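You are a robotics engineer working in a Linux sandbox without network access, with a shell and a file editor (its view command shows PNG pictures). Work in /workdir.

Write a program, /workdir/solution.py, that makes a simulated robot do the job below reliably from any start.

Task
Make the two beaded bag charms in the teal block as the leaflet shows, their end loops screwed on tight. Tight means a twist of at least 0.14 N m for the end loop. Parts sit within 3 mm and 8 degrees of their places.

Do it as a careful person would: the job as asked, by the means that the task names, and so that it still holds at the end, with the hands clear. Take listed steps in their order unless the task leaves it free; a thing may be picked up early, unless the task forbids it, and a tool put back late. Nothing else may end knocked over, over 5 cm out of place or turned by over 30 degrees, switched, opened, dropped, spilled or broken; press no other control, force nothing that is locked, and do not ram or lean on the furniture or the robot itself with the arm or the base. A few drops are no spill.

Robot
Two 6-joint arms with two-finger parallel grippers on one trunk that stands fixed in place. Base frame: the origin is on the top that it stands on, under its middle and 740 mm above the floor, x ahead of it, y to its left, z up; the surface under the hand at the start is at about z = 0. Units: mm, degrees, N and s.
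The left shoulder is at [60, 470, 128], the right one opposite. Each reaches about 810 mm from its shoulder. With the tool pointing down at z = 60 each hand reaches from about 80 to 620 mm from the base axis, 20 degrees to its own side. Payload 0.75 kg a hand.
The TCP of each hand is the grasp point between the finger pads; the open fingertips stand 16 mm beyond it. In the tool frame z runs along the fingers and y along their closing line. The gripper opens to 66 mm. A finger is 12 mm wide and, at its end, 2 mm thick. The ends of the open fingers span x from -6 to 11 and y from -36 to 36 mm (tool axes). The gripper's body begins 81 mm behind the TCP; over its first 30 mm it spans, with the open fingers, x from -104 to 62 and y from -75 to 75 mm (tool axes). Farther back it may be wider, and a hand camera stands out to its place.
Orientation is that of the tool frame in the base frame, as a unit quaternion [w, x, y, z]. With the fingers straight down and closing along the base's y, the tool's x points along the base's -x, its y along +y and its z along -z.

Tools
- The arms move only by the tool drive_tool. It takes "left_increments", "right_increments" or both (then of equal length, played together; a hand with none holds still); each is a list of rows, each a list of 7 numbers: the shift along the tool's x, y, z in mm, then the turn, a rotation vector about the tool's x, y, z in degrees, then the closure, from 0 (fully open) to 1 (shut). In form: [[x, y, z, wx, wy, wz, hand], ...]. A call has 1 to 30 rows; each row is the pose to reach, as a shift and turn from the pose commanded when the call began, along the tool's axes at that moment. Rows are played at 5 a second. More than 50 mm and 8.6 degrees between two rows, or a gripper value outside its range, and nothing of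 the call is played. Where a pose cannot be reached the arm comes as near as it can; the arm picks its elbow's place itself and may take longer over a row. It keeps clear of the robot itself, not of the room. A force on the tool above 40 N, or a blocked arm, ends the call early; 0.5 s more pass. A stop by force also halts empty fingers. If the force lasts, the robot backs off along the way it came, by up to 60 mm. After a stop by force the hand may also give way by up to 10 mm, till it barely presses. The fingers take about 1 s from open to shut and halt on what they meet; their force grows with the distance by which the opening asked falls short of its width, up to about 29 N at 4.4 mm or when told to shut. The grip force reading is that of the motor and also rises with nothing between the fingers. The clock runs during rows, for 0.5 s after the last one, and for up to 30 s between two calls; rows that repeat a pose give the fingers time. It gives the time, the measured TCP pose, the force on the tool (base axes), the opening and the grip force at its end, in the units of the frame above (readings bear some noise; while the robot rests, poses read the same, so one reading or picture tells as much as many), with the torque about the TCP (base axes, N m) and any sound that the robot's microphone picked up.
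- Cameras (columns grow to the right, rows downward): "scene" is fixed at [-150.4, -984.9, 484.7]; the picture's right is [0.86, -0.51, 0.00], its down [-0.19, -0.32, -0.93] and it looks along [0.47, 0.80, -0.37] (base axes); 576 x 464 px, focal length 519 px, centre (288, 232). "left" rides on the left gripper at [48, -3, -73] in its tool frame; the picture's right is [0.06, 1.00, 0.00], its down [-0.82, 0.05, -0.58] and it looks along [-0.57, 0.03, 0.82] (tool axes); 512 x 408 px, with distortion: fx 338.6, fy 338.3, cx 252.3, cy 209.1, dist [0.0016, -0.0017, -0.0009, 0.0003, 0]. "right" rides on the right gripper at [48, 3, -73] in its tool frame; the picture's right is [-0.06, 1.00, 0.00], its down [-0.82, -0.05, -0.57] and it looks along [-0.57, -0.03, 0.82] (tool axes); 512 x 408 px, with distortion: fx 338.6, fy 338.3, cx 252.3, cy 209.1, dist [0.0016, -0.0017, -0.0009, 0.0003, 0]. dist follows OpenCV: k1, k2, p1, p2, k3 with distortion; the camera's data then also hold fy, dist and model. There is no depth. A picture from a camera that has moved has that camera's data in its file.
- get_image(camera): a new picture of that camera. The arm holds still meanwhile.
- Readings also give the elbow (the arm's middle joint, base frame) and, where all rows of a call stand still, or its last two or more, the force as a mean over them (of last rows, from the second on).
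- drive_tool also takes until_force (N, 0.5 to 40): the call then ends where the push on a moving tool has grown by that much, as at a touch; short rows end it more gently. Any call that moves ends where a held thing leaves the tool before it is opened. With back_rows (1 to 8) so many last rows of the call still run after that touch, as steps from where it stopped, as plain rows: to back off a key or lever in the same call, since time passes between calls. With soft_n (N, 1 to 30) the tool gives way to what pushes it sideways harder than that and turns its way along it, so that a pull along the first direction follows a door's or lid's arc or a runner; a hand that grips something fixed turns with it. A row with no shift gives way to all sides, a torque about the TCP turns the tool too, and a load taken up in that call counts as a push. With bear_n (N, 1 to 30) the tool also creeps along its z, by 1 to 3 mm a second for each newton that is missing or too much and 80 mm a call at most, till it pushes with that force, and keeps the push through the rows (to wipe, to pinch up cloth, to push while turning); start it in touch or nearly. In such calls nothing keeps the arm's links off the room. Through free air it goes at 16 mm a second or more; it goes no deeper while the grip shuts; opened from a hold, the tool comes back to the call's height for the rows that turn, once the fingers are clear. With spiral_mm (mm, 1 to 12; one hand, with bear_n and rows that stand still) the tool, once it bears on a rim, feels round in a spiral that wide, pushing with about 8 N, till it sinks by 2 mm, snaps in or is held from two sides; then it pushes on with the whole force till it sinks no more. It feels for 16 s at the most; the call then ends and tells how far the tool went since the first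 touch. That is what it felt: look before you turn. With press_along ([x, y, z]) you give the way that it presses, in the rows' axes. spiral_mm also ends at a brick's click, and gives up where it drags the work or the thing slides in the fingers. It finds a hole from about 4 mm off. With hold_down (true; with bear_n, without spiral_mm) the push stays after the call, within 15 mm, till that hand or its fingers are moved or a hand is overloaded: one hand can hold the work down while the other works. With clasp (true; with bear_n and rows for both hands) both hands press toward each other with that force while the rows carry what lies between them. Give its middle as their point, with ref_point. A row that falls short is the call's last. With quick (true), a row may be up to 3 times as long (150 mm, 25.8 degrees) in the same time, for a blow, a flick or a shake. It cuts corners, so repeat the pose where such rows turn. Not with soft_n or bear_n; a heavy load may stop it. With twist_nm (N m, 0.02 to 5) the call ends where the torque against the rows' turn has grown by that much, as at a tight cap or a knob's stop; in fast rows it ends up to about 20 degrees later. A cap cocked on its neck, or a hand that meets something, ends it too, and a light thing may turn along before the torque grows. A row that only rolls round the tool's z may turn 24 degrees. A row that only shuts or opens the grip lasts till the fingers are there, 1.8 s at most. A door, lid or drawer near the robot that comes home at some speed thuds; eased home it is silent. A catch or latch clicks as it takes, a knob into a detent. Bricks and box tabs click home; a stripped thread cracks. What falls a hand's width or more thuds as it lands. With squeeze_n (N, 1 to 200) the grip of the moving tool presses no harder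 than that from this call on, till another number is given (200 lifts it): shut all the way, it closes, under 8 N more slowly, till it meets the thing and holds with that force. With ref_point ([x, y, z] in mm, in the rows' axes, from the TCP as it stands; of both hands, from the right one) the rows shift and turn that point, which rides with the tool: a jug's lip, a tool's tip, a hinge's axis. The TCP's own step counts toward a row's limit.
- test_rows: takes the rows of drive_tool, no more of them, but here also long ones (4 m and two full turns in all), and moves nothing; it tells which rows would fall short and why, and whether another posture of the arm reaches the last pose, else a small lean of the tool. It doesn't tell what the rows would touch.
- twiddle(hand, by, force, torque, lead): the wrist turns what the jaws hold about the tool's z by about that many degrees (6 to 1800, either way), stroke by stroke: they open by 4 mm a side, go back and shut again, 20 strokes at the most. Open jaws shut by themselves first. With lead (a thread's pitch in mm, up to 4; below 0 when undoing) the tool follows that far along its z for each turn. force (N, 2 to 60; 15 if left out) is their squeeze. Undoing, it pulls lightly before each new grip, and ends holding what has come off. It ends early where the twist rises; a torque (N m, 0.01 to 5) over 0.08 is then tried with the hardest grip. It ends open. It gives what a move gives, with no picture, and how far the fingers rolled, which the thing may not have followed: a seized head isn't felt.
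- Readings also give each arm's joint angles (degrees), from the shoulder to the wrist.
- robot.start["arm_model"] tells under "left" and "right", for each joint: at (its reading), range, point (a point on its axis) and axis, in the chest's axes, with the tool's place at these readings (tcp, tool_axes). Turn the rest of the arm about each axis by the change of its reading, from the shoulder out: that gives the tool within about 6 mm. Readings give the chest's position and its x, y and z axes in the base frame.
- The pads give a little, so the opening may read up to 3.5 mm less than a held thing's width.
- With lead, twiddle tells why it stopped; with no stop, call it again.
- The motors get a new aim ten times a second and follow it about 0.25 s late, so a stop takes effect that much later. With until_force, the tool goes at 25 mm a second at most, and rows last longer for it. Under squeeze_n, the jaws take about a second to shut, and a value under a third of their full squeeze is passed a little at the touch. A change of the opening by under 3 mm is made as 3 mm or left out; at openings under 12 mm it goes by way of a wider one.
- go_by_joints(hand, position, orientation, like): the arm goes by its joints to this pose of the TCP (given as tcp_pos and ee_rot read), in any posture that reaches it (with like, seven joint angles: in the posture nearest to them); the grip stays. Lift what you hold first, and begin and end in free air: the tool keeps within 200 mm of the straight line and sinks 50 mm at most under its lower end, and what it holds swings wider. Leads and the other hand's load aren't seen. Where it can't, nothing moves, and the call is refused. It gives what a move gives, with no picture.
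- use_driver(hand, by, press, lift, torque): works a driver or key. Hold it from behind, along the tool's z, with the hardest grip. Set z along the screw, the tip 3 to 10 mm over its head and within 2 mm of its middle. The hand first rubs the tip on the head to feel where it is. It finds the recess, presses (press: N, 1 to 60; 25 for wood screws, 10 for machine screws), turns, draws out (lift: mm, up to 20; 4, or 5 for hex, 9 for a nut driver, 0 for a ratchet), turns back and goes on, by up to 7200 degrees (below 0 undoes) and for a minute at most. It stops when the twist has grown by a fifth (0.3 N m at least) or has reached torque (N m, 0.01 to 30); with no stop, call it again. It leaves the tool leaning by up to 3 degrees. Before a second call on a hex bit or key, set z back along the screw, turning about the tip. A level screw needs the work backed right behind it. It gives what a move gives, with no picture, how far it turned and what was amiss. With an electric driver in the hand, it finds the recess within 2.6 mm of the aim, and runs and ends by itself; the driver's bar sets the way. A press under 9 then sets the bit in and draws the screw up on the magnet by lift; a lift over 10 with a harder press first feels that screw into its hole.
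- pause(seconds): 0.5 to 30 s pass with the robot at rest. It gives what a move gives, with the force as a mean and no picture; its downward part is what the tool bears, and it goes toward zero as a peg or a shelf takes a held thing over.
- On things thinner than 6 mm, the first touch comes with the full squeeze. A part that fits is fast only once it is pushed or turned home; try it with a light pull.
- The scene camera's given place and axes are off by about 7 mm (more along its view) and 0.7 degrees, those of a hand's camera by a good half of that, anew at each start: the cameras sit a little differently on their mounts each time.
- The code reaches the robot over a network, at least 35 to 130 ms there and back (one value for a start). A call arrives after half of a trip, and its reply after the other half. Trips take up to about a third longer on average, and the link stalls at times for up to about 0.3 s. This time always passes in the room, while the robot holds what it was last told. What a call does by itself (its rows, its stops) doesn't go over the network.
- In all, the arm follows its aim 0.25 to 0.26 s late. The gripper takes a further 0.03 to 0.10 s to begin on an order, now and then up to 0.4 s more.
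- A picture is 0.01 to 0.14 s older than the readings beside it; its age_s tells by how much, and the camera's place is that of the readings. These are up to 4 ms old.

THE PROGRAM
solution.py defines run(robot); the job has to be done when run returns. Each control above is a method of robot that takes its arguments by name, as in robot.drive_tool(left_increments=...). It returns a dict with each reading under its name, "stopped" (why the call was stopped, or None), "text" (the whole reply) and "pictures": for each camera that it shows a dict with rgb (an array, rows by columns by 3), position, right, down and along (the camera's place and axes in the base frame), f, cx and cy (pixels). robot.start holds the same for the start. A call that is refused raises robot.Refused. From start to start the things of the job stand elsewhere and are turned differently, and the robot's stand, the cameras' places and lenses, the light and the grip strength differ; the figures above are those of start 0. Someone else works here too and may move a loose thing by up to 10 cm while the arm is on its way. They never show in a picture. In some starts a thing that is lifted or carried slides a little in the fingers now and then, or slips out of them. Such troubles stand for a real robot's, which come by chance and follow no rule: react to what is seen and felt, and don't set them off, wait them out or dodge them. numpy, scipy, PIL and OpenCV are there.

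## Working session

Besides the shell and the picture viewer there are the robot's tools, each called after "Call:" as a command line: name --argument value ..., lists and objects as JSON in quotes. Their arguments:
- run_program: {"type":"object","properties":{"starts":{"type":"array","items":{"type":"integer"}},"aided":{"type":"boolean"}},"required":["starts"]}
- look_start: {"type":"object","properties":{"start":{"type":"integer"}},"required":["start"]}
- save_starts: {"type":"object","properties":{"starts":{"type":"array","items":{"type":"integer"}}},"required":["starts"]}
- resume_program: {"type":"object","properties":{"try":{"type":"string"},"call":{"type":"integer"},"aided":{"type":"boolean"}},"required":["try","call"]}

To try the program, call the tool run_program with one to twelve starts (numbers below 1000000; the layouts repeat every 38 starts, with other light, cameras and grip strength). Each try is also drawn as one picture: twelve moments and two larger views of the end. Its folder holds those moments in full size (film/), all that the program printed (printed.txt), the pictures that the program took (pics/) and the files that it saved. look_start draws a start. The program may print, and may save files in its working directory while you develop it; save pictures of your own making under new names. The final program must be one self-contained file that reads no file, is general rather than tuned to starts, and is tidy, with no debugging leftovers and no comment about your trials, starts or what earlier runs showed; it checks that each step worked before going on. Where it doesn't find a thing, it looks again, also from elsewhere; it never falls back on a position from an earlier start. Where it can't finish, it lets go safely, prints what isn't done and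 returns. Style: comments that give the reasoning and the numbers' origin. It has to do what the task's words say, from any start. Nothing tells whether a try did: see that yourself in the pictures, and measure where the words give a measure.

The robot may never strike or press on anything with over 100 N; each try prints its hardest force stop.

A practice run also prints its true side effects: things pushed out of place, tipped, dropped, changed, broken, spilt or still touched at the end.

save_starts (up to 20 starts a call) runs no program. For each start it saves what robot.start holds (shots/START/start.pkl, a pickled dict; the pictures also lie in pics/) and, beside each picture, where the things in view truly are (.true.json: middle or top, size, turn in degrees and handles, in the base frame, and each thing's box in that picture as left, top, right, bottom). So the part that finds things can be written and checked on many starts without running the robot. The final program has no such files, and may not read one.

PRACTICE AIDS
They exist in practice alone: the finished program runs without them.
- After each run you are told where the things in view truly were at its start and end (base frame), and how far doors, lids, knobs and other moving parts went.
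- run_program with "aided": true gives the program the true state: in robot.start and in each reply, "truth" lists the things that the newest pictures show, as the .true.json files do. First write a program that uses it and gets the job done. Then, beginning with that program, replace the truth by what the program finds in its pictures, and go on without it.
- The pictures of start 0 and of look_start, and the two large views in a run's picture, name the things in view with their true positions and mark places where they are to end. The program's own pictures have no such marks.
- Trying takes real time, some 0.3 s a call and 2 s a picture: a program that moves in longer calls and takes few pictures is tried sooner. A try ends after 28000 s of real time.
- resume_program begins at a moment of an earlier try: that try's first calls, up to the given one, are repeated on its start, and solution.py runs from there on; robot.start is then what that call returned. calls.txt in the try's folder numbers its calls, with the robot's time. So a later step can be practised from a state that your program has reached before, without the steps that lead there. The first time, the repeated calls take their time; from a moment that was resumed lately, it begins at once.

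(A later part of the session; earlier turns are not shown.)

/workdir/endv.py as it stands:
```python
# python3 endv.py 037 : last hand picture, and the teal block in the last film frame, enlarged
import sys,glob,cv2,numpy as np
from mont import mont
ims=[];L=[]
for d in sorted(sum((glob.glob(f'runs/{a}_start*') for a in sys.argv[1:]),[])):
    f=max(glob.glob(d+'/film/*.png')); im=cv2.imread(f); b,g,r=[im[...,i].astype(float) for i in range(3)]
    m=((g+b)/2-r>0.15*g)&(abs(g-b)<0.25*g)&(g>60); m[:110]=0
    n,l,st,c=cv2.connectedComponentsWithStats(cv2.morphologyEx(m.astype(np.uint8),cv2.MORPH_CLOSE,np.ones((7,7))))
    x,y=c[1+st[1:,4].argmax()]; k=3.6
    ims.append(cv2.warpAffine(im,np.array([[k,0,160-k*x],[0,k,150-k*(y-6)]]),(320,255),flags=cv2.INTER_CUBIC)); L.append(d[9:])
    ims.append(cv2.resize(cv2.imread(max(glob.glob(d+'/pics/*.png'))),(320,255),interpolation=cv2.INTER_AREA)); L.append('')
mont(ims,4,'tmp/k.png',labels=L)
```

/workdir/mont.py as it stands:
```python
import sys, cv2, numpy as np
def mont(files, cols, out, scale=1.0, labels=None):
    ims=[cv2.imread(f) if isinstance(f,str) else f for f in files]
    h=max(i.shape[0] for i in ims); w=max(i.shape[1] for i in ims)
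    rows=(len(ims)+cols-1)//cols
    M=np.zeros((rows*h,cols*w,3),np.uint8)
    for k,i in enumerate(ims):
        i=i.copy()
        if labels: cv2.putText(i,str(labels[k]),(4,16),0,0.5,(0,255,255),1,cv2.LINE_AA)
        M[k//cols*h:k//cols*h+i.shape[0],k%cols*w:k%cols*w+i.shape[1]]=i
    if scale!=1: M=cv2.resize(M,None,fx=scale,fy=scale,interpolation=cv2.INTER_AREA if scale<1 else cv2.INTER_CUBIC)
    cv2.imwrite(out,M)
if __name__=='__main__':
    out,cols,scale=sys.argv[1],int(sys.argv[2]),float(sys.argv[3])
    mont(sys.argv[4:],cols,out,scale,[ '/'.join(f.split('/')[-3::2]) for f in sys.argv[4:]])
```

```bash
cd /workdir && sed -n 1250,1630p solution.py
```

```text
                    if any(view.sighting for view in views):
                        break
                    middle = np.median(guesses, axis=0)[:2] if guesses else [270, -40]
                    own += np.exp(-np.linalg.norm((TABLE[:, :2] - middle) / (90 if guesses else 200), axis=1) ** 2)
                if len(views) == 20:
                    raise GiveUp("the teal block was not found")
            arm.fingertips = see_fingertips(views)
            self.views += views
        self.block = np.median(guesses, axis=0)
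        self.recalibrate()
        self.note_fixed(Plan(self.views))
        for arm in self.arms[::-1]:
            self.study_block(arm)
            arm.fingertips = see_fingertips([view for view in self.views if view.arm is arm])
        self.recalibrate()

    def note_fixed(self, plan):
        self.fixed = np.vstack([robot_balls(), wall_ball(self.block), block_balls(self.block),
                                find_boards(plan.paper())])

    def study_block(self, arm):
        """Four close views of the block with the wrist turned and bent in different ways."""
        middle, side = at_height(self.block, BLOCK_TOP), np.sign(SHOULDER[arm.side][1])
        outward, taken = bearing(middle - SHOULDER[arm.side]), 0
        for yaw, lean, distance in ((-90, 0, 225), (-40, 25, 240), (0, 0, 215), (60, 0, 230), (-45, 5, 220),
                                    (30, 25, 240), (-15, 15, 290), (0, 35, 260), (20, 10, 260)):
            R = facing(outward + side * yaw, lean)
            p = self.aim_camera(arm, middle, R, distance, 125)
            q = inverse(arm.side, p, R)
            if taken < 4 and slack(q) > 0 and clearance(arm.side, q, OPENING, self.fixed) > 30:
                # Until the parts are known, the fingers stay above the height of a standing bar.
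                with contextlib.suppress(Trouble):
                    self.views.append(self.look_from(arm, at_height(p, max(p[2], 145)), R))
                    taken += 1

    def identify(self, views, spots, wanted, postures, least, toll):
        """Move the wanted kinds that show at these spots in `least` views to the loose parts; gives their marks.

        Each spot's score is lessened by its toll.
        """
        found, marks = [], []
        charms = np.reshape([part.place for stack in self.stacks.values() for part in stack[1:]], (-1, 3))
        for spot, cost in zip(spots, toll):
            floor = spot[2] - PLAN_HEIGHT
            best = [v for v in views if v.scale(spot) > 0.5 and v.shows(v.project(spot), 16 * v.scale(spot))
                    and not behind(spot[None], v.place, charms, 17)[0]]
            if cost < 24 and len(best) >= least and gaps(above(self.obstacles(), floor), [spot])[0] > 6:
                best = sorted(best, key=lambda view: -view.scale(spot))[:8]
                score, part, _ = recognise(best[:5], spot, set(wanted), postures, 12 if floor else 8, floor)
                found.append((score - cost - 5 * sum(norm(part.place - p) < 12 for p in self.mistaken), part, best))
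        for score, part, best in sorted(found, key=lambda entry: -entry[0]):
            if score > 16 and part.kind in wanted and gaps(above(self.obstacles(), part.floor()), [part.place])[0] > 2:
                wanted.remove(part.kind)
                self.loose.append(part)
                matches = [(view, *Patch(view, part.place).match(part, 6)) for view in best]
                marks.append((part, [(view, pixel) for view, own, pixel in matches if own > 0.5 * score]))
        return marks

    def search(self, wanted, near, radius, fallen, views=()):
        """Look round `near`, then ever farther, until all the wanted kinds are among the loose parts.

        Parts that have fallen may lie in any way, and on the block too.
        """
        plan, marks = Plan(views), []
        distance = np.linalg.norm((TABLE - near)[:, :2], axis=1)
        interest = (np.exp(-(distance / radius) ** 4) + 0.03 * np.exp(-distance / 300)) * (gaps(self.fixed, TABLE) > 8)
        for view in views:
            shown = view.shows(view.project(TABLE), 22) & (np.linalg.norm(TABLE - view.place, axis=1) < 600)
            interest *= 1 - 0.7 * shown
        scan = self.scan(self.arms, interest)
        for count in range(17):
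            if count:
                plan.add(next(scan))
            if not fallen:
                self.note_fixed(plan)
            if count % 2 == 0 and plan.views:
                spots = plan.spots(dense=fallen and count in (4, 12))
                spots = spots[np.linalg.norm(spots[:, :2] - self.block[:2], axis=1) < OWN_RANGE]
                beyond = np.linalg.norm((spots - near)[:, :2], axis=1) - radius - 25 * count * fallen
                marks += self.identify(plan.views, spots, wanted, any_way if fallen else laid_out,
                                       2 if count < 8 else 1, 0.2 * np.maximum(beyond, 0))
            if wanted and fallen and count == 4:
                close = self.look_round(at_height(self.block, BLOCK_TOP), 0, (230, 270))
                self.identify(close, block_points(self.block, ON_BLOCK), wanted, any_way, 1, np.zeros(len(ON_BLOCK)))
            if not wanted:
                break
        return plan.views, marks

    def take_stock(self, kinds):
        """Find all the parts, and refine the calibration with them, over the whole table."""
        wanted = list(kinds)
        self.views, marks = self.search(wanted, at_height(self.block, 0), 430, False, self.views)
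        self.recalibrate([(part.place[2], rays) for part, rays in marks if len(rays) > 1])
        self.note_fixed(Plan(self.views))
        for part, rays in marks:
            if rays:
                part.place = np.mean([view.on_level(pixel, part.place[2]) for view, pixel in rays], axis=0)


# ------------------------------------------------ taking and setting down

LEANS = (-42, 52)           # beyond these the camera or the housing opposite it meets the table
TIPS = np.array([[TIP_FAR, 0, TIP_Z], [TIP_NEAR, 0, TIP_Z]])
# How much wider than a part the fingers open, and the least room that the hand asks for: as a rule,
# between other things, and against them, where the fingertips' boxes are 4 mm thicker than need be.
EASY, CRAMPED, WEDGED = (17, 4), (7, 1), (5, -3)


def back_off(part):
    """How far behind its grip the hand stops to look: its fingers are then above the part."""
    return 112 if part.shape is BAR and part.tilt() < 45 else 60


def grip_yaws(part, margins):
    """The headings of the hand at which its pads close across a resting part's axis.

    Where there is no other way, a loop is taken from any side, and a bead that is nearly a ball askew.
    """
    if part.upright():
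        shape = ROUND if margins is WEDGED and part.shape is LOOP else part.shape
        return bearing(part.axes[:, 0]) + np.array(shape.grip_yaws)
    askew = [45, 135, 225, 315] * (margins is WEDGED and part.shape in (ROUND, FACETED))
    return bearing(part.axes[:, 2]) + np.array([0, 180] + askew)


def steep_leans(part):
    """The leans from which a lying part can be stood up; seen from low down, a loop shows too few edges."""
    return (-40,) if part.shape is LOOP else (50, -40)


def above_floor(p, R, floor):
    """The TCP place, raised if need be so that the fingertips stay 1 mm above the floor."""
    return at_height(p, max(p[2], floor + 1 - np.min(TIPS @ R[2])))


def room_at(arm, p, R, part, obstacles, spare):
    """The least clearance at a pose, on the way in along the fingers and on the way up from it."""
    least, obstacles = 25.0, above(obstacles, part.floor())
    for way in (0 * Z, -R[:, 2] * back_off(part), -R[:, 2] * back_off(part) / 2, -R[:, 2] * 15, Z * 35):
        q = inverse(arm.side, p + way, R)
        least = min(least, clearance(arm.side, q, part.shape.width + spare, obstacles)) if slack(q) > 0 else -99
        if least < WEDGED[1]:
            break
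    return least


class Grip:
    """One way to take a resting part: the pads are upright, and close across its axis."""

    def __init__(self, arm, part, yaw, lean, margins, obstacles):
        self.arm, self.part, self.yaw, self.lean = arm, part, yaw, lean
        self.margins, self.obstacles, self.cost = margins, obstacles, 0.0
        self.R = facing(yaw, lean)
        point = part.shape.grip if lean == 0 and part.upright() else np.array([PAD_X, 0, 13])
        self.p = above_floor(part.place - self.R @ point, self.R, part.floor())
        # How the part leans, counted like the tool's lean.
        axis = part.axes[:, 2] * (np.sign(part.axes[2, 2] + 1e-6) if isinstance(part.shape, Bead) else 1)
        self.tipped = 0.0 if part.upright() else np.degrees(np.arctan2(-axis @ heading(yaw), axis[2]))

    def is_like(self, other):
        return self.arm is other.arm and norm(self.p - other.p) < 15 and norm(turn_of(self.R @ other.R.T)) < 20

    def room(self):
        # A bar's own rod fits between upright fingers, but may meet a leaning hand.
        obstacles = np.vstack([self.obstacles, self.part.balls()[4:]]) if self.lean else self.obstacles
        room = room_at(self.arm, self.p, self.R, self.part, obstacles, self.margins[0])
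        if room <= WEDGED[1]:
            return room
        # Anything thicker than a rod that comes between the fingers would be carried off with the part.
        shut = clearance(self.arm.side, inverse(self.arm.side, self.p, self.R), 0, self.thick_things())
        return room if shut > WEDGED[1] else shut

    def thick_things(self):
        return above(self.obstacles[self.obstacles[:, 3] > 5], self.part.floor())

    def is_blind(self):
        """Whether something thicker than a rod hides the part from the camera, at the grip or behind it."""
        eye, thick = self.p + self.R @ self.arm.mount[0], self.thick_things()
        return any(behind(self.part.place[None], eye - self.R[:, 2] * back, thick[:, :3], thick[:, 3] + 2)[0]
                   for back in (0, back_off(self.part)))

    def standing_lean(self):
        """The lean at which the hand sets the part down upright, or None."""
        for tipped in [self.tipped] + [self.tipped - 180 * np.sign(self.tipped)] * isinstance(self.part.shape, Bead):
            if LEANS[0] <= self.lean - tipped <= LEANS[1]:
                return self.lean - tipped
        return None


class Picker(Cell):
    """Gets the loose parts upright into the fingers."""

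    def __init__(self, robot):
        super().__init__(robot)
        self.failed = []                            # grips that went wrong
        self.lost_at = None                         # where a part was last seen or felt

    def grips(self, part, arms, leans, obstacles, margins=EASY):
        """The grips that are within reach, clear of everything else and with a free view, the best first."""
        found, least = [], margins[1]
        for arm in arms:
            now = arm.joints()
            for yaw, lean in itertools.product(grip_yaws(part, margins), leans):
                grip = Grip(arm, part, yaw, lean, margins, obstacles)
                room = grip.room()
                if room > least and not grip.is_blind():
                    q = inverse(arm.side, grip.p, grip.R)
                    # Room counts most, then an easy posture and a short way.
                    grip.cost = (100 / (room - min(least, 0)) + max(10 - slack(q), 0) / 3 + abs(lean) / 20
                                 + abs(q[5]) / 100 + np.abs(q - now).max() / 100 + (arm is not self.active))
                    grip.cost *= 2 ** sum(map(grip.is_like, self.failed))
                    found.append(grip)
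        return sorted(found, key=lambda grip: grip.cost)

    def plan_move(self, part, arms, goal):
        """A grip and a pose in which to set the part down, so that one of `arms` can then take it upright.

        Where no grip can stand it up, it is first laid down at a place and heading where one can.
        """
        obstacles = self.obstacles(part)
        leans = (0, 15, -15, 30, -30, 45) if part.upright() else (0, 25, -20, *steep_leans(part))
        # As a last resort, the fingers may nudge other loose parts aside.
        for margins, heeded in ((EASY, obstacles), (CRAMPED, obstacles), (WEDGED, self.obstacles(*self.loose))):
            grips = self.grips(part, self.arms, leans, heeded, margins)
            standing = [grip for grip in grips
                        if grip.standing_lean() is not None and not any(map(grip.is_like, self.failed))]
            for grip, lean in [(g, g.standing_lean()) for g in standing[:4]] + [(g, g.lean) for g in grips[:3]]:
                pose = self.plan_rest(grip.arm, part.relative(grip.p, grip.R), lean, arms, goal, obstacles)
                if pose:
                    return grip, pose
        self.forget(part)
        raise Trouble(f"there is no way to move the {part.kind}")

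    def resting_pose(self, held, spot, R):
        p = Part.resting(held.kind, spot, R @ held.axes).place - R @ held.place
        return above_floor(p, R, -1.0), R

    def plan_rest(self, arm, held, lean, arms, goal, obstacles):
        """A pose with this lean that sets a held part on a free spot near `goal`, ready for the next grip."""
        spots = TABLE[np.linalg.norm((TABLE - at_height(self.block, 0))[:, :2], axis=1) < 330]
        spots = spots[spots[:, 0] > 60]
        free = gaps(obstacles, spots)
        order = np.argsort(np.linalg.norm(spots - goal, axis=1) - 4 * np.minimum(free, 70))
        for spot in spots[order][free[order] > 35][:150]:
            outward = bearing(spot - SHOULDER[arm.side])
            for yaw in (90, -90, 60, -60, 120, -120, 0, 30, -30):
                p, R = self.resting_pose(held, spot, facing(outward + yaw, lean))
                part = held.carried(p, R)
                if room_at(arm, p, R, part, obstacles, EASY[0]) > 9 and slack(inverse(arm.side, p, R)) > 5:
                    part = part.settled()
                    if part.upright():
                        following = self.grips(part, arms, (0,), obstacles)
                    else:
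                        following = [grip for grip in self.grips(part, self.arms, steep_leans(part), obstacles)
                                     if grip.standing_lean() is not None and grip.cost < 16]
                    if following:
                        return p, R
        return None

    def is_other_bead(self, part, view):
        """Whether a close view shows another kind of bead in this one's place; that one is then noted.

        From afar the long yellow bead, for one, may pass for a flat gold one.
        """
        kinds = [kind for kind, shape in SHAPES.items() if isinstance(shape, Bead)]
        score, seen, _ = recognise([view], part.place, kinds, upright, 14, part.floor(), toll=10)
        if seen.kind == part.kind or score < 35 or seen.fit(view, (5, 3, 2), (3, 3, 0.1, 0.1, 0.1, 8)) < 0.85:
            return False
        # What was taken for that kind so far is in doubt now.
        self.loose = [other for other in self.loose if other.kind != seen.kind] + [seen]
        return True

    def forget(self, part):
        """Strike off a part that is not where or what it seemed, so that it is sought anew."""
        self.loose.remove(part)
        self.mistaken.append(part.place)
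        self.lost_at = part.place

    def find_again(self, part, view):
        """Correct a part's pose from a close view; tells whether it is there."""
        def as_before(shape):
            return upright(shape) if part.upright() else [turn(Z * yaw) @ part.axes for yaw in range(-12, 13, 4)]

        middle = part.place + part.axes[:, 2] * 9 * (part.shape is LOOP)
        # Seen end on from low down, a shiny part shows no more edges than its shadow,
        # so its known place and posture get the benefit of the doubt.
        score, seen, _ = recognise([view], middle, [part.kind], as_before, 14, part.floor(), toll=10)
        score += 8
        if score < 40:
            toppled_score, other, _ = recognise([view], middle, [part.kind], any_way, 14, part.floor(), toll=10)
            if toppled_score > score:
                score, seen = toppled_score, other
        # On its side, a bead may lean by any angle, and a loop may have rolled.
        rolling = 0.1 if seen.upright() else 12
        tipping = rolling if isinstance(part.shape, Bead) else 0.05
        match = seen.fit(view, (5, 3, 2), (3, 3, 0.1, tipping, rolling, 8), turn(Z * bearing(seen.axes[:, 0])))
        if match < 0.7 and isinstance(part.shape, Bead) and self.is_other_bead(part, view):
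            return False
        # The lower the score, the larger the share of its edges that has to be found.
        if score < 10 or match < (0.6 if score < 18 else 0.45 if score < 45 else 0.4 * (part.shape is BAR)):
            return False
        part.place, part.axes = seen.place, seen.axes
        return True

    def study_bead(self, part):
        """See how a bead lies: its outline tells little, and its hole shows from some sides only."""
        views = self.look_round(part.place, 20, (150, 190, 240))
        if views:
            score, seen, _ = recognise(views, part.place, [part.kind], any_way, 8, part.floor())
            part.place, part.axes = seen.place, seen.axes

    def hover(self, grip):
        """Look at the part from behind the grip; gives that grip on the part as seen, or None to plan anew."""
        part, before = grip.part, Part(grip.part.kind, grip.part.place, grip.part.axes)
        grip.arm.closure = 1 - (part.shape.width + grip.margins[0]) / OPENING
        view = self.look_from(grip.arm, grip.p - grip.R[:, 2] * back_off(part), grip.R)
        if not self.find_again(part, view):
            self.forget(part)
            return None
        if part.upright() and part.shape in (ROUND, FACETED, LONG) and grip.lean == 0 and not part.shows_hole(view):
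            part.axes = lying(0)                    # which way it lies is found out next
        if norm(part.place - before.place) > 14 or abs(part.tilt() - before.tilt()) > 15:
            return None
        change = min(wrap(grip_yaws(part, grip.margins) - grip.yaw), key=abs)
        grip = Grip(grip.arm, part, grip.yaw + change, grip.lean, grip.margins, grip.obstacles)
        return grip if abs(change) < 20 and grip.room() > min(grip.margins[1], CRAMPED[1]) else None

    def take(self, grip):
        arm, part, p, R = grip.arm, grip.part, grip.p, grip.R
        arm.line(p - R[:, 2] * (back_off(part) - 22), R, hold=0)
        arm.line(p - R[:, 2] * 10, R, hold=0)
        short = arm.lower(p, R, step=5)
        if short > 4:
            raise Trouble(f"the fingers met something at the {part.kind}")
        arm.set_opening(0)
        if not -3.5 < arm.read("width") - part.shape.width < 1.5:
            raise Trouble(f"the {part.kind} is not in the fingers as it should be")
        # The pads have centred the part and turned it to face them. As it still rests at
        # a known height, a picture tells how far along them it sits; one from low down less so.
        view = arm.look()
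        seen = Part(part.kind, part.relative(*view.tool).place * [1, 0, 1], R.T @ part.axes).carried(*view.tool)
        seen.fit(view, (12, 8, 5, 3, 2), (3, 0.3, 1 if grip.lean > 30 else 0.15, 0.3, 0.5, 5), turn(Z * grip.yaw))
        held = seen.relative(*view.tool)
        if abs(held.place[0] - PAD_X) > 5:
            raise Trouble(f"the {part.kind} sits at the pads' edge")
        arm.held = held
        self.loose.remove(part)
        arm.line(p + Z * 35, R, hold=0)
        self.check_held(arm)

    def check_held(self, arm, view=None):
        """Make sure that the part is still in the fingers; in a view, see whether it has slid or swung."""
        held = arm.held
        if not arm.holding():
            raise Trouble(f"the {held.kind} slipped out")
        if view is None:
            return
        near, far = held.carried(*view.tool), held.carried(*view.tool)
        spread = (2, 0.3, 0.05, 0.3, 1, 1.5)
        match = near.fit(view, (5, 3, 2), spread, view.tool[1])
        part = far if far.fit(view, (18, 12, 6, 3, 2), spread, view.tool[1]) > match + 0.1 else near
        arm.held = part.relative(*view.tool)
        # A slide toward the camera and one down the fingers look alike: half is put down to each.
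        slide, sight = arm.held.place[0] - held.place[0], arm.held.place - arm.mount[0]
        if slide > 0.6:
            arm.held.place -= sight / sight[0] * slide / 2

    def set_down(self, arm, p, R):
        spot = p + R @ arm.held.place
        self.check_held(arm, self.look_from(arm, p + Z * 35, R))
        p, R = self.resting_pose(arm.held, spot, R)
        arm.line(p + Z * 8, R, hold=0)
        arm.lower(p - Z, R, step=4)
        part = arm.held.carried(*arm.pose()).settled()
        arm.held = None
        self.loose.append(part)
        arm.set_opening(part.shape.width + EASY[0])
        arm.line(p - R[:, 2] * back_off(part) if part.shape is BAR else p + Z * 45, R, hold=0)

    def stock(self, kind, count):
        """This many loose parts of a kind. Missing ones are sought where they were lost, then everywhere."""
```

```bash
cd /workdir && sed -n 1630,2003p solution.py
```

```text
        """This many loose parts of a kind. Missing ones are sought where they were lost, then everywhere."""
        middle = at_height(self.block, 0)
        for near, radius in ((middle if self.lost_at is None else self.lost_at, 130), (middle, 400)):
            wanted = [kind] * (count - sum(part.kind == kind for part in self.loose))
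            if wanted:
                self.search(wanted, near, radius, True)
        if wanted:
            raise GiveUp(f"the {kind} was not found")
        return [part for part in self.loose if part.kind == kind]

    def fetch(self, kind, count, arms, goal):
        """Get one of the `count` loose parts of a kind upright into the upright fingers of one of `arms`."""
        for _ in range(12):
            # Of two alike, each socket gets the one on its own side.
            part = max(self.stock(kind, count), key=lambda part: part.place[1] * (goal[1] - self.block[1]))
            if sum(grip.part is part for grip in self.failed) >= 3:
                self.forget(part)
                continue
            if isinstance(part.shape, Bead) and not part.upright():
                self.study_bead(part)
            direct = self.grips(part, arms, (0,), self.obstacles(part)) if part.upright() else []
            grip, rest = (direct[0], None) if direct else self.plan_move(part, arms, goal)
            self.failed.append(grip)
            grip = self.hover(grip)
            if grip:
                self.take(grip)
                self.failed.pop()
                if not rest:
                    return grip.arm
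                self.set_down(grip.arm, *rest)
        raise Trouble(f"the {kind} could not be taken")

    def get_clear(self):
        """After a trouble: rise off any rod, and set down what is still held."""
        arm = self.active
        self.lost_at, R = arm.pose()
        if not arm.holding():
            arm.held = None
            arm.set_opening(max(arm.read("width") + 12, 36))
        arm.rise(170)
        if arm.held is not None:
            lean = -np.degrees(np.arcsin(R[2, 0]))
            rest = self.plan_rest(arm, arm.held, lean, self.arms, self.lost_at, self.obstacles())
            if rest is None:
                raise GiveUp(f"there is no free spot for the {arm.held.kind}")
            self.set_down(arm, *rest)


# ------------------------------------------------------------------ the job

# The leaflet's steps: both bars, then the beads layer by layer, then both end loops.
PATTERN = {"left": ["bar", "red", "gold", "white", "black", "pink", "loop"],
           "right": ["bar", "green", "black", "blue", "gold", "yellow", "loop"]}
FOOT_Z = 24.0               # the middle of a seated bar's foot: the sockets are 10 mm deep
TIP_HEIGHT = FOOT_Z + BAR.TIP
# A bar either stands flat in its socket, or jams there at 6 degrees or more: 10 mm off at its tip.
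LEANING = 5.5
# Where a hole that has missed the rod's tip is tried next, in mm along the tool's x and y.
MISSES = ((0, 0), (1.3, 0), (-1.3, 0), (0, 1.3), (0, -1.3), (2.6, 0), (-2.6, 0))
STROKES = 14                # the thread takes about four turns
# Twist readings in N m, of which the wrist's friction makes up about 0.025: the one
# aimed at, and the one that will do where a weak grip slips round the barrel first.
TIGHT, TIGHT_ENOUGH = 0.2, 0.175


def righted(R, part):
    """The tool axes nearest to R that hold this part, given in tool axes, upright."""
    axis = R @ part.axes[:, 2]
    return swing(axis * np.sign(axis[2]), Z) @ R


class Job(Picker):
    def socket(self, name, z):
        return block_points(self.block, [0, SOCKET_Y[name], z])

    def plumb(self, name, point):
        """A point on a bar, or, if the bar leans, where that point belongs."""
        own = self.socket(name, point[2])
        return own if norm(point - own) > LEANING else point

    def next_part(self, name):
        """The part that comes next in a socket, in its place."""
        stack = self.stacks[name]
        kind = PATTERN[name][len(stack)]
        z = stack[-1].place[2] + (stack[-1].shape.height + SHAPES[kind].height) / 2 if stack else FOOT_Z
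        return Part(kind, self.socket(name, z), turn(Z * self.block[2]))

    def still_to_do(self):
        return {name: PATTERN[name][len(stack):] for name, stack in self.stacks.items()}

    def arms_at(self, name):
        """The arms that can work with upright fingers all the way down a socket's rod."""
        def reaches(arm, z):
            p = self.socket(name, z)
            return slack(inverse(arm.side, p, facing(bearing(p - SHOULDER[arm.side])))) > 0

        arms = [arm for arm in self.arms if reaches(arm, 35) and reaches(arm, 175)]
        if not arms:
            raise GiveUp("the block is out of reach")
        return arms

    def working_axes(self, arm, name, yaws, heights, roll=None):
        """Of these headings, the clearest for upright work over a socket, with little rolling or a given roll."""
        others = [part.balls() for part in self.loose + sum((s for n, s in self.stacks.items() if n != name), [])]
        obstacles = np.vstack([above(self.fixed, BLOCK_TOP)] + others)

        def cost(yaw):
            poses = [inverse(arm.side, self.socket(name, z), facing(yaw)) for z in heights]
            room = min(clearance(arm.side, q, 36, obstacles) for q in poses)
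            turning = abs(poses[0][5] - (arm.joints()[5] if roll is None else roll))
            # Looking toward the other socket, the camera has the plain top of the block behind the rod.
            astray = max(abs(wrap(yaw - bearing(self.socket(name, 0) - at_height(self.block, 0)) - 180)) - 50, 0)
            return 100 * (abs(poses[0][5]) > 150) + max(20 - room, 0) + (turning + astray) / 60

        return facing(min(yaws, key=cost))

    # ---- bars

    def seat(self, arm, name):
        """Put the held bar into its socket.

        It has only half a millimetre of play, so it goes in tipped, one corner first,
        is pushed into the socket's corner, and is straightened on its way down.
        """
        R = self.working_axes(arm, name, self.block[2] + np.arange(0, 360, 90), (40, 100))
        view = self.look_from(arm, self.socket(name, BLOCK_TOP + 60) - R @ arm.held.place, R)
        self.check_held(arm, view)
        # The block's edges in this picture tell where the socket is for this posture of the arm.
        place, axes = view.place, view.axes
        empty = [other for other, stack in self.stacks.items() if not stack]
        fit_block(view, self.block, empty, (12, 8, 4, 2, 2), (3, 0.3), 0.5)
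        mouth = place + axes @ view.axes.T @ (self.socket(name, BLOCK_TOP) - view.place)
        square = turn(Z * (self.block[2] + turn_of(axes @ view.axes.T)[2]))
        held = arm.held
        R = righted(R, held)
        R = turn(Z * wrap(bearing(square[:, 0]) - bearing(R @ held.axes[:, 0]), 90)) @ R
        diagonal = square @ [1, 1, 0]
        tipped = turn(unit(np.cross(Z, diagonal)) * 10) @ R
        corner = held.place + R.T @ (10 * diagonal - 10 * Z)

        def tipped_at(inset, height):
            return mouth + diagonal * (SOCKET_HALF - inset) + Z * height - tipped @ corner

        arm.line(tipped_at(2.3, 12), tipped, hold=0)
        arm.lower(tipped_at(2.3, -4), tipped, step=4)
        arm.line(tipped_at(-1.8, -4.5), tipped, step=1.2)
        seated = above_floor(mouth + Z * (FOOT_Z - BLOCK_TOP) - R @ held.place, R, mouth[2] + 0.5)
        arm.line(seated + Z * 4, R, step=1.5, hold=0)
        short = arm.lower(seated, R, step=2)
        if short > 4:
            raise Trouble("the bar did not enter its socket")

    # ---- beads

    def find_tip(self, view, name):
        """Where a view shows the tip of a socket's rod, standing or leaning, or None."""
        tip, least = self.socket(name, TIP_HEIGHT), 1
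        for reach, share in ((3.5, 0.6), (18, 0.75)):
            rod = Part("rod", self.socket(name, FOOT_Z), np.eye(3))
            score, pixel = Patch(view, tip, 5).match(rod, reach, toll=2)
            rod.place = view.on_level(view.project(tip) + pixel - view.project(rod.place), TIP_HEIGHT) - Z * BAR.TIP
            match = rod.fit(view, (1.5, 1.5), (0.4, 0.4, 0.05, 0.05, 0.05, 0.05))
            if score > least and match > share:
                return rod.place + Z * BAR.TIP
            # The tip scores 2 to 14 and a bare spot -7; farther off, a corner of the foot may score 5.
            least = max(score + 8, 2.5)
        return None

    def over_tip(self, arm, name, R, miss):
        """Bring the mouth of the held part's hole just above the rod's tip; gives the pose at which they meet."""
        mouth = Z * arm.held.shape.height / 2
        for height in (38, 55, 75):                 # from lower down, the part would hide the tip
            view = self.look_from(arm, self.socket(name, TIP_HEIGHT + height) + mouth - R @ arm.held.place, R)
            self.check_held(arm, view)
            tip = self.find_tip(view, name)
            if tip is not None:
                break
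        else:
            raise Trouble("the rod's tip is not to be seen")
        if arm.held.carried(*view.tool).tilt() > 4:
            R = righted(R, arm.held)
        meeting = tip + mouth - R @ (arm.held.place + [*miss, 0])
        arm.line(meeting + Z * 12, R, step=12, hold=0)
        arm.line(meeting + Z * 4, R, step=4)
        arm.settle(meeting)
        self.check_held(arm)
        p, R = arm.pose()
        return at_height(p, meeting[2]), R

    def thread(self, arm, name):
        """Lead the held bead down its rod, onto what is already there."""
        goal = self.next_part(name)
        axes = self.working_axes(arm, name, range(0, 360, 15), (goal.place[2] + 11, 170))
        for miss in MISSES:
            p, R = self.over_tip(arm, name, axes, miss)
            short = arm.lower(p - Z * 6.5, R, step=3)
            if short < 2.5:
                break
            arm.line(p + Z * 10, R, hold=0)
        else:
            raise Trouble(f"the {goal.kind} bead did not go onto its rod")
        bottom = self.plumb(name, at_height(p + R @ arm.held.place, goal.place[2] + 0.8)) - R @ arm.held.place
        arm.line(bottom, R, step=12)

    # ---- end loops

    def roll_range(self, arm, name):
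        """The widest range of the last joint in which the hand turns freely over a rod."""
        q = inverse(arm.side, self.socket(name, 122), facing(0))
        angles = np.arange(-135, 136, 15)
        runs = ndimage.label([clearance(arm.side, np.r_[q[:5], angle], 36, self.fixed) > 12 for angle in angles])[0]
        return angles[runs == np.bincount(runs, runs > 0).argmax()][[0, -1]]

    def has_caught(self, arm, name):
        """Whether the thread holds the loop already, so that the beads come along when it is lifted a little.

        The bar stands loose in its socket: lifting such a loop away would pull the charm out.
        """
        p, R = arm.pose()
        before = arm.look()
        arm.line(p + Z * 5, R, step=2.5, hold=2)
        after = arm.look()
        front = np.array([self.socket(name, z) + R @ [9, y, 0] for z in range(66, 98) for y in range(-12, 13)])
        front = front[before.shows(before.project(front))]
        pixels = before.project(front)
        hanging, standing = (np.abs(sample(after.rgb, at) - sample(before.rgb, pixels)).mean()
                             for at in (pixels, after.project(front)))
        # Beads that hang on it differ from the first picture a quarter as much as beads that stand would.
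        caught = hanging < 0.6 * standing
        if caught:
            arm.lower(p - Z * 2, R, step=2.5)
        return caught

    def start_loop(self, arm, name):
        """Start the held loop on its thread; gives the place of its barrel."""
        first, last = self.roll_range(arm, name)
        axes = self.working_axes(arm, name, range(0, 360, 15), (120, 170), roll=first)
        for miss in MISSES:
            p, R = self.over_tip(arm, name, axes, miss)
            # The rod goes 5.5 mm into the barrel before the threads meet.
            sunk = 7 - arm.lower(p - Z * 7, R, step=3)
            if sunk > 3 or self.has_caught(arm, name):
                break
            arm.line(p + Z * 12, R, hold=0)
        else:
            raise Trouble("the end loop did not go onto its rod")
        barrel = p + R @ arm.held.place
        arm.held = None                             # from here on it stays with the bar
        shift = self.plumb(name, barrel) - barrel
        if shift.any():
            arm.line(arm.pose()[0] + shift - Z, R, step=3)
        arm.roll(max(last - arm.joints()[5], 0))
        return barrel + shift

    def tighten(self, arm, name, barrel):
        """Turn the loop stroke by stroke, until two readings show it tight."""
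        first, last = self.roll_range(arm, name)
        barrel = at_height(barrel, self.next_part(name).place[2] + 1.5)
        twists, enough = [0.0, 0.0], TIGHT
        for _ in range(STROKES):
            arm.set_opening(34)
            arm.roll(first - arm.aimed()[5], hold=0)
            R = facing(bearing(-arm.pose()[1][:, 0]))
            # Taken off its middle, the barrel would be squeezed out of the pads.
            arm.line(barrel - R @ LOOP.grip, R)
            arm.settle(barrel - R @ LOOP.grip, within=0.8)
            arm.set_opening(0)
            if arm.read("width") < LOOP.width - 4:
                raise Trouble("the end loop is not on its rod")
            barrel = self.plumb(name, barrel)
            arm.rest_at(barrel - R @ LOOP.grip - Z * 2, R)      # a light push keeps the bar down in its socket
            if self.stroke(arm, last, twists):
                enough = max(enough - 0.01, TIGHT_ENOUGH)
            if sorted(twists)[-2] > enough:
                return
        raise Trouble("the end loop does not get tight")

    def stroke(self, arm, last, twists):
        """Turn as far as the wrist goes or until the loop is tight, noting the twists; tells if the pads slipped."""
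        most, slipped = 0.0, False
        while not slipped and arm.aimed()[5] < last and sorted(twists)[-2] < TIGHT + 0.02:
            # From where the loop meets the beads, the twist rises by 0.004 N m a degree.
            arm.roll(min(30 if max(twists[-4:]) < 0.09 else 7, last + 1 - arm.aimed()[5]))
            twists.append(arm.twist())
            most = max(most, twists[-1])
            slipped = most > 0.15 and twists[-1] < most - 0.08
        arm.roll(-3, hold=0)
        return slipped

    # ---- the whole

    def seen_in_place(self, view, name):
        """Where a view shows a socket's next part sitting, or None."""
        def rated(part):
            return recognise([view], part.place, [part.kind], upright, 18 if part.shape is LOOP else 12,
                             part.place[2] - part.shape.height / 2)

        score, seen, _ = rated(self.next_part(name))
        # Without it, the bead below would show whole, and score at least 25 more.
        below = [rated(bead)[0] - 12 for bead in self.stacks[name][1:][-1:]]
        # A bar that has fallen may stand on the socket's rim; a seated one is seen within 2.5 mm.
        astray = seen.shape is BAR and norm(seen.place - self.next_part(name).place) > 4.5
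        return seen.place if score > max([15] + below) and not astray else None

    def let_go(self, arm, name):
        """Open the fingers, rise off the rod, and see that the part sits in its place."""
        goal = self.next_part(name)
        arm.held = None
        arm.set_opening(goal.shape.width + 12)
        arm.rise(180 if goal.shape is LOOP else 160)
        place = self.seen_in_place(arm.look(), name)
        if place is None:
            raise Trouble(f"the {goal.kind} is not in its place")
        if goal.shape is LOOP and norm(place - goal.place) > LEANING:
            raise Trouble("the charm leans")

    def recover(self, name):
        """Get clear after a trouble; gives the part's place if it has come to sit in its socket all the same."""
        arm, held = self.active, self.active.holding()
        self.get_clear()
        if not held and norm((self.lost_at - self.socket(name, 0))[:2]) < 25:
            ahead = bearing(-arm.pose()[1][:, 0])
            for side in (60, -60):
                R = self.working_axes(arm, name, ahead + side + np.arange(-30, 31, 15), (175,))
                place = self.seen_in_place(self.look_from(arm, self.socket(name, 175), R), name)
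                if place is not None:
                    return place
        return None

    def put(self, name):
        """Bring a socket's next part to its place, mending what goes wrong on the way."""
        goal, trouble = self.next_part(name), None
        count = sum(self.still_to_do().values(), []).count(goal.kind)
        for _ in range(8):
            try:
                place = self.recover(name) if trouble else None
                if place is None:
                    arm = self.fetch(goal.kind, count, self.arms_at(name), goal.place)
                    place = {BAR: self.seat, LOOP: self.start_loop}.get(goal.shape, self.thread)(arm, name)
                if goal.shape is LOOP:
                    self.tighten(self.active, name, place)
                self.let_go(self.active, name)
                self.stacks[name].append(goal)
                return
            except Trouble as newest:
                trouble = newest
        raise GiveUp(str(trouble))

    def make_charms(self):
        self.survey()
        self.take_stock(PATTERN["left"] + PATTERN["right"])
        for _ in PATTERN["left"]:
            for name in PATTERN:
                self.put(name)
        self.park(self.active)


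def run(robot):
    job = Job(robot)
    setbacks = (GiveUp, Trouble, robot.Refused)
    try:
        job.make_charms()
    except setbacks as reason:
        if job.active is not None:
            with contextlib.suppress(*setbacks):
                job.get_clear()
            with contextlib.suppress(*setbacks):
                job.park(job.active)
        print(f"Stopped: {reason}.")
        for name, kinds in job.still_to_do().items():
            if kinds:
                print(f"Not done on the {name} charm: {', '.join(kinds)}.")
    else:
        print("Both charms stand in the block, with their end loops tight.")
```

Call:
run_program --starts '[261,263,264,265,266,268]'

```text
start 261: the program ran to its end; ended at 929 s after 586 calls; force stops 0; side effects: none; picture: runs/048_start261/film.png
truly, at the start (base frame, mm): charm bar middle [427.0, 46.0, 49.0], turned -72.0 degrees; round bead middle [170.0, 209.0, 9.0], turned -12.0 degrees; flat bead middle [381.0, -258.0, 5.0], turned -126.0 degrees; long bead middle [414.0, 176.0, 10.0], turned -125.0 degrees; flat bead middle [346.0, -148.0, 5.0], turned -51.0 degrees; faceted bead middle [313.0, 191.0, 8.0], turned 40.0 degrees; charm bar middle [315.0, -207.0, 49.0], turned -78.0 degrees; faceted bead middle [406.0, -67.0, 8.0], turned 50.0 degrees; flat bead middle [301.0, 128.0, 5.0], turned -24.0 degrees; round bead middle [376.0, 26.0, 9.0], turned 101.0 degrees; flat bead middle [182.0, -9.0, 5.0], turned -132.0 degrees; long bead middle [223.0, -60.0, 10.0], turned 131.0 degrees; end loop middle [179.0, 46.0, 8.0], turned 71.0 degrees; end loop middle [283.0, -254.0, 8.0], turned 78.0 degrees; leaflet middle [607.0, -26.0, 133.0], turned -87.0 degrees; bead pattern card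 middle [478.0, -434.0, 133.0], turned -129.0 degrees
truly, at the end (base frame, mm): charm bar middle [310.0, 2.0, 63.0], turned -92.0 degrees; round bead middle [310.0, 2.0, 43.0], turned -3.0 degrees; flat bead middle [310.0, -83.0, 80.0], turned -101.0 degrees; long bead middle [310.0, 2.0, 71.0], turned -142.0 degrees; faceted bead middle [310.0, 2.0, 97.0], turned 29.0 degrees; charm bar middle [310.0, -82.0, 63.0], turned -93.0 degrees; flat bead middle [310.0, 2.0, 85.0], turned -39.0 degrees; round bead middle [310.0, -83.0, 67.0], turned 108.0 degrees; flat bead middle [310.0, 2.0, 56.0], turned 132.0 degrees; end loop middle [311.0, 2.0, 121.0], turned -8.0 degrees; end loop middle [310.0, -83.0, 121.0], turned -106.0 degrees; bead pattern card middle [478.0, -434.0, 133.0], turned -129.0 degrees
Both charms stand in the block, with their end loops tight.

start 263: the program ran to its end; ended at 1001 s after 608 calls; force stops 0; side effects: none; picture: runs/048_start263/film.png
truly, at the start (base frame, mm): charm bar middle [490.0, 136.0, 49.0], turned -108.0 degrees; round bead middle [238.0, 124.0, 9.0], turned -136.0 degrees; flat bead middle [441.0, -305.0, 5.0], turned 172.0 degrees; long bead middle [152.0, 146.0, 10.0], turned 173.0 degrees; flat bead middle [378.0, -209.0, 5.0], turned -111.0 degrees; faceted bead middle [450.0, 351.0, 8.0], turned -114.0 degrees; charm bar middle [472.0, -173.0, 49.0], turned -91.0 degrees; faceted bead middle [406.0, -125.0, 8.0], turned 129.0 degrees; flat bead middle [526.0, 205.0, 5.0], turned 72.0 degrees; round bead middle [357.0, 239.0, 9.0], turned 10.0 degrees; flat bead middle [424.0, -20.0, 5.0], turned -102.0 degrees; long bead middle [356.0, -247.0, 10.0], turned 175.0 degrees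; end loop middle [304.0, 260.0, 8.0], turned -168.0 degrees; end loop middle [503.0, -50.0, 8.0], turned 6.0 degrees; leaflet middle [658.0, 22.0, 133.0], turned -91.0 degrees
truly, at the end (base frame, mm): charm bar middle [360.0, 52.0, 63.0], turned 177.0 degrees; round bead middle [359.0, 52.0, 43.0], turned -130.0 degrees; flat bead middle [360.0, -32.0, 80.0], turned -162.0 degrees; long bead middle [360.0, 53.0, 71.0], turned -175.0 degrees; flat bead middle [360.0, -33.0, 53.0], turned -94.0 degrees; faceted bead middle [360.0, 51.0, 97.0], turned -168.0 degrees; charm bar middle [360.0, -32.0, 63.0], turned -3.0 degrees; faceted bead middle [360.0, -32.0, 41.0], turned 168.0 degrees; flat bead middle [360.0, 52.0, 85.0], turned 48.0 degrees; round bead middle [360.0, -33.0, 67.0], turned 43.0 degrees; flat bead middle [360.0, 52.0, 56.0], turned 93.0 degrees; long bead middle [360.0, -32.0, 95.0], turned -168.0 degrees; end loop middle [361.0, 52.0, 121.0], turned -9.0 degrees; end loop middle [360.0, -31.0, 121.0], turned 126.0 degrees; oval stone middle [305.0, 610.0, 8.0], turned -65.0 degrees; round stone middle [370.0, 605.0, 8.0], turned -90.0 degrees
Both charms stand in the block, with their end loops tight.

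start 264: the program ran to its end; ended at 847 s after 567 calls; force stops 0; side effects: none; picture: runs/048_start264/film.png
truly, at the start (base frame, mm): charm bar middle [337.0, 57.0, 49.0], turned -130.0 degrees; round bead middle [90.0, 155.0, 9.0], turned 137.0 degrees; flat bead middle [183.0, -273.0, 5.0], turned 30.0 degrees; flat bead middle [268.0, -206.0, 5.0], turned 62.0 degrees; faceted bead middle [253.0, 231.0, 8.0], turned -172.0 degrees; charm bar middle [294.0, -49.0, 49.0], turned -110.0 degrees; faceted bead middle [359.0, -49.0, 8.0], turned 94.0 degrees; round bead middle [44.0, 119.0, 9.0], turned -23.0 degrees; flat bead middle [320.0, -122.0, 5.0], turned -70.0 degrees; long bead middle [365.0, 11.0, 10.0], turned -37.0 degrees; end loop middle [191.0, -155.0, 8.0], turned -172.0 degrees; bead pattern card middle [477.0, -361.0, 133.0], turned -107.0 degrees; round stone middle [220.0, 605.0, 8.0], turned -90.0 degrees; display plan card middle [479.0, -830.0, 133.0], turned -90.0 degrees
truly, at the end (base frame, mm): charm bar middle [210.0, 52.0, 63.0], turned 177.0 degrees; round bead middle [210.0, 51.0, 43.0], turned 153.0 degrees; flat bead middle [210.0, -32.0, 80.0], turned 39.0 degrees; long bead middle [210.0, 51.0, 71.0], turned 132.0 degrees; flat bead middle [210.0, -31.0, 53.0], turned 89.0 degrees; faceted bead middle [210.0, 52.0, 97.0], turned 141.0 degrees; charm bar middle [210.0, -32.0, 63.0], turned -2.0 degrees; faceted bead middle [211.0, -32.0, 41.0], turned 68.0 degrees; flat bead middle [210.0, 51.0, 85.0], turned -47.0 degrees; round bead middle [211.0, -32.0, 67.0], turned 49.0 degrees; flat bead middle [210.0, 51.0, 56.0], turned -132.0 degrees; long bead middle [210.0, -32.0, 95.0], turned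 -90.0 degrees; end loop middle [211.0, 53.0, 121.0], turned 51.0 degrees; end loop middle [210.0, -31.0, 121.0], turned 85.0 degrees; bead pattern card middle [477.0, -361.0, 133.0], turned -107.0 degrees; round stone middle [220.0, 605.0, 8.0], turned -90.0 degrees
Both charms stand in the block, with their end loops tight.

start 265: the program ran to its end; ended at 984 s after 631 calls; force stops 0; side effects: none; picture: runs/048_start265/film.png
truly, at the start (base frame, mm): charm bar middle [383.0, 59.0, 49.0], turned -119.0 degrees; round bead middle [252.0, 278.0, 9.0], turned 64.0 degrees; flat bead middle [305.0, -456.0, 5.0], turned 170.0 degrees; long bead middle [385.0, 173.0, 10.0], turned -164.0 degrees; flat bead middle [396.0, -226.0, 5.0], turned 170.0 degrees; faceted bead middle [326.0, 151.0, 8.0], turned 147.0 degrees; charm bar middle [272.0, -286.0, 49.0], turned -108.0 degrees; faceted bead middle [142.0, -160.0, 8.0], turned -170.0 degrees; flat bead middle [65.0, 158.0, 5.0], turned -141.0 degrees; round bead middle [161.0, 120.0, 9.0], turned -19.0 degrees; flat bead middle [348.0, -262.0, 5.0], turned -49.0 degrees; long bead middle [321.0, -209.0, 10.0], turned 101.0 degrees; end loop middle [173.0, 284.0, 8.0], turned 86.0 degrees; end loop middle [315.0, 70.0, 8.0], turned 23.0 degrees; leaflet middle [548.0, -91.0, 133.0], turned -87.0 degrees; bead pattern card middle [509.0, -459.0, 133.0], turned -90.0 degrees
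truly, at the end (base frame, mm): charm bar middle [260.0, -48.0, 63.0], turned -92.0 degrees; round bead middle [261.0, -47.0, 43.0], turned 91.0 degrees; flat bead middle [260.0, -133.0, 80.0], turned -159.0 degrees; long bead middle [260.0, -48.0, 71.0], turned 163.0 degrees; flat bead middle [261.0, -132.0, 53.0], turned -180.0 degrees; faceted bead middle [261.0, -47.0, 97.0], turned 142.0 degrees; charm bar middle [260.0, -132.0, 63.0], turned -2.0 degrees; faceted bead middle [260.0, -132.0, 41.0], turned 168.0 degrees; flat bead middle [261.0, -47.0, 85.0], turned -157.0 degrees; round bead middle [260.0, -133.0, 67.0], turned 60.0 degrees; flat bead middle [261.0, -47.0, 56.0], turned 64.0 degrees; long bead middle [260.0, -133.0, 95.0], turned 60.0 degrees; end loop middle [261.0, -47.0, 121.0], turned 22.0 degrees; end loop middle [260.0, -131.0, 121.0], turned 115.0 degrees; bead pattern card middle [509.0, -459.0, 133.0], turned -90.0 degrees
Both charms stand in the block, with their end loops tight.

start 266: the program ran to its end; ended at 1020 s after 657 calls; force stops 0; side effects: none; picture: runs/048_start266/film.png
truly, at the start (base frame, mm): charm bar middle [219.0, 107.0, 49.0], turned -88.0 degrees; round bead middle [173.0, -36.0, 9.0], turned -100.0 degrees; flat bead middle [96.0, -314.0, 5.0], turned 107.0 degrees; long bead middle [278.0, 166.0, 10.0], turned -123.0 degrees; flat bead middle [361.0, -310.0, 5.0], turned -46.0 degrees; faceted bead middle [369.0, -97.0, 8.0], turned -19.0 degrees; charm bar middle [393.0, -177.0, 49.0], turned -47.0 degrees; faceted bead middle [277.0, -346.0, 8.0], turned 76.0 degrees; flat bead middle [164.0, 125.0, 5.0], turned -96.0 degrees; round bead middle [223.0, 203.0,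 9.0], turned -134.0 degrees; flat bead middle [178.0, -278.0, 5.0], turned -102.0 degrees; long bead middle [85.0, -139.0, 10.0], turned -104.0 degrees; end loop middle [340.0, -186.0, 8.0], turned -139.0 degrees; end loop middle [242.0, -265.0, 8.0], turned -22.0 degrees; leaflet middle [543.0, -41.0, 133.0], turned -95.0 degrees; round stone middle [270.0, 505.0, 8.0], turned -90.0 degrees
truly, at the end (base frame, mm): end loop middle [261.0, -48.0, 121.0], turned 21.0 degrees; end loop middle [260.0, -133.0, 121.0], turned -97.0 degrees; round stone middle [270.0, 505.0, 8.0], turned -90.0 degrees; oval stone middle [205.0, 510.0, 8.0], turned -65.0 degrees; bead pattern card middle [490.0, -495.0, 133.0], turned -66.0 degrees
Both charms stand in the block, with their end loops tight.

start 268: the program ran to its end; ended at 901 s after 579 calls; force stops 0; side effects: none; picture: runs/048_start268/film.png
truly, at the start (base frame, mm): charm bar middle [380.0, 0.0, 49.0], turned -91.0 degrees; round bead middle [177.0, -35.0, 9.0], turned 167.0 degrees; flat bead middle [420.0, -83.0, 5.0], turned 148.0 degrees; long bead middle [438.0, 106.0, 10.0], turned 86.0 degrees; flat bead middle [215.0, -194.0, 5.0], turned 137.0 degrees; faceted bead middle [375.0, 131.0, 8.0], turned -124.0 degrees; charm bar middle [409.0, -148.0, 49.0], turned -119.0 degrees; faceted bead middle [208.0, -244.0, 8.0], turned -40.0 degrees; flat bead middle [439.0, 189.0, 5.0], turned -99.0 degrees; round bead middle [78.0, 91.0, 9.0], turned 174.0 degrees; flat bead middle [438.0, -35.0, 5.0], turned -82.0 degrees; long bead middle [227.0, -105.0, 10.0], turned 76.0 degrees; end loop middle [371.0, 210.0, 8.0], turned 119.0 degrees; end loop middle [157.0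, -219.0, 8.0], turned 177.0 degrees; leaflet middle [600.0, 10.0, 133.0], turned -93.0 degrees; bead pattern card middle [577.0, -366.0, 133.0], turned -96.0 degrees
truly, at the end (base frame, mm): charm bar middle [310.0, 2.0, 63.0], turned -91.0 degrees; round bead middle [309.0, 2.0, 43.0], turned 134.0 degrees; flat bead middle [310.0, -83.0, 80.0], turned 153.0 degrees; long bead middle [310.0, 1.0, 71.0], turned 67.0 degrees; flat bead middle [311.0, -82.0, 53.0], turned 126.0 degrees; faceted bead middle [310.0, 1.0, 97.0], turned -142.0 degrees; charm bar middle [310.0, -82.0, 63.0], turned -91.0 degrees; faceted bead middle [310.0, -82.0, 41.0], turned -46.0 degrees; flat bead middle [310.0, 1.0, 85.0], turned -130.0 degrees; round bead middle [311.0, -82.0, 67.0], turned 140.0 degrees; flat bead middle [310.0, 2.0, 56.0], turned -59.0 degrees; long bead middle [310.0, -83.0, 95.0], turned 49.0 degrees; end loop middle [311.0, 2.0, 121.0], turned -3.0 degrees; end loop middle [310.0, -83.0, 121.0], turned -88.0 degrees; bead pattern card middle [577.0, -366.0, 133.0], turned -96.0 degrees; sign post middle [353.0, -783.0, 103.0], turned 90.0 degrees
Both charms stand in the block, with their end loops tight.
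```

```bash
cd /workdir && python3 endv.py 048
```

```text
(no output)
```

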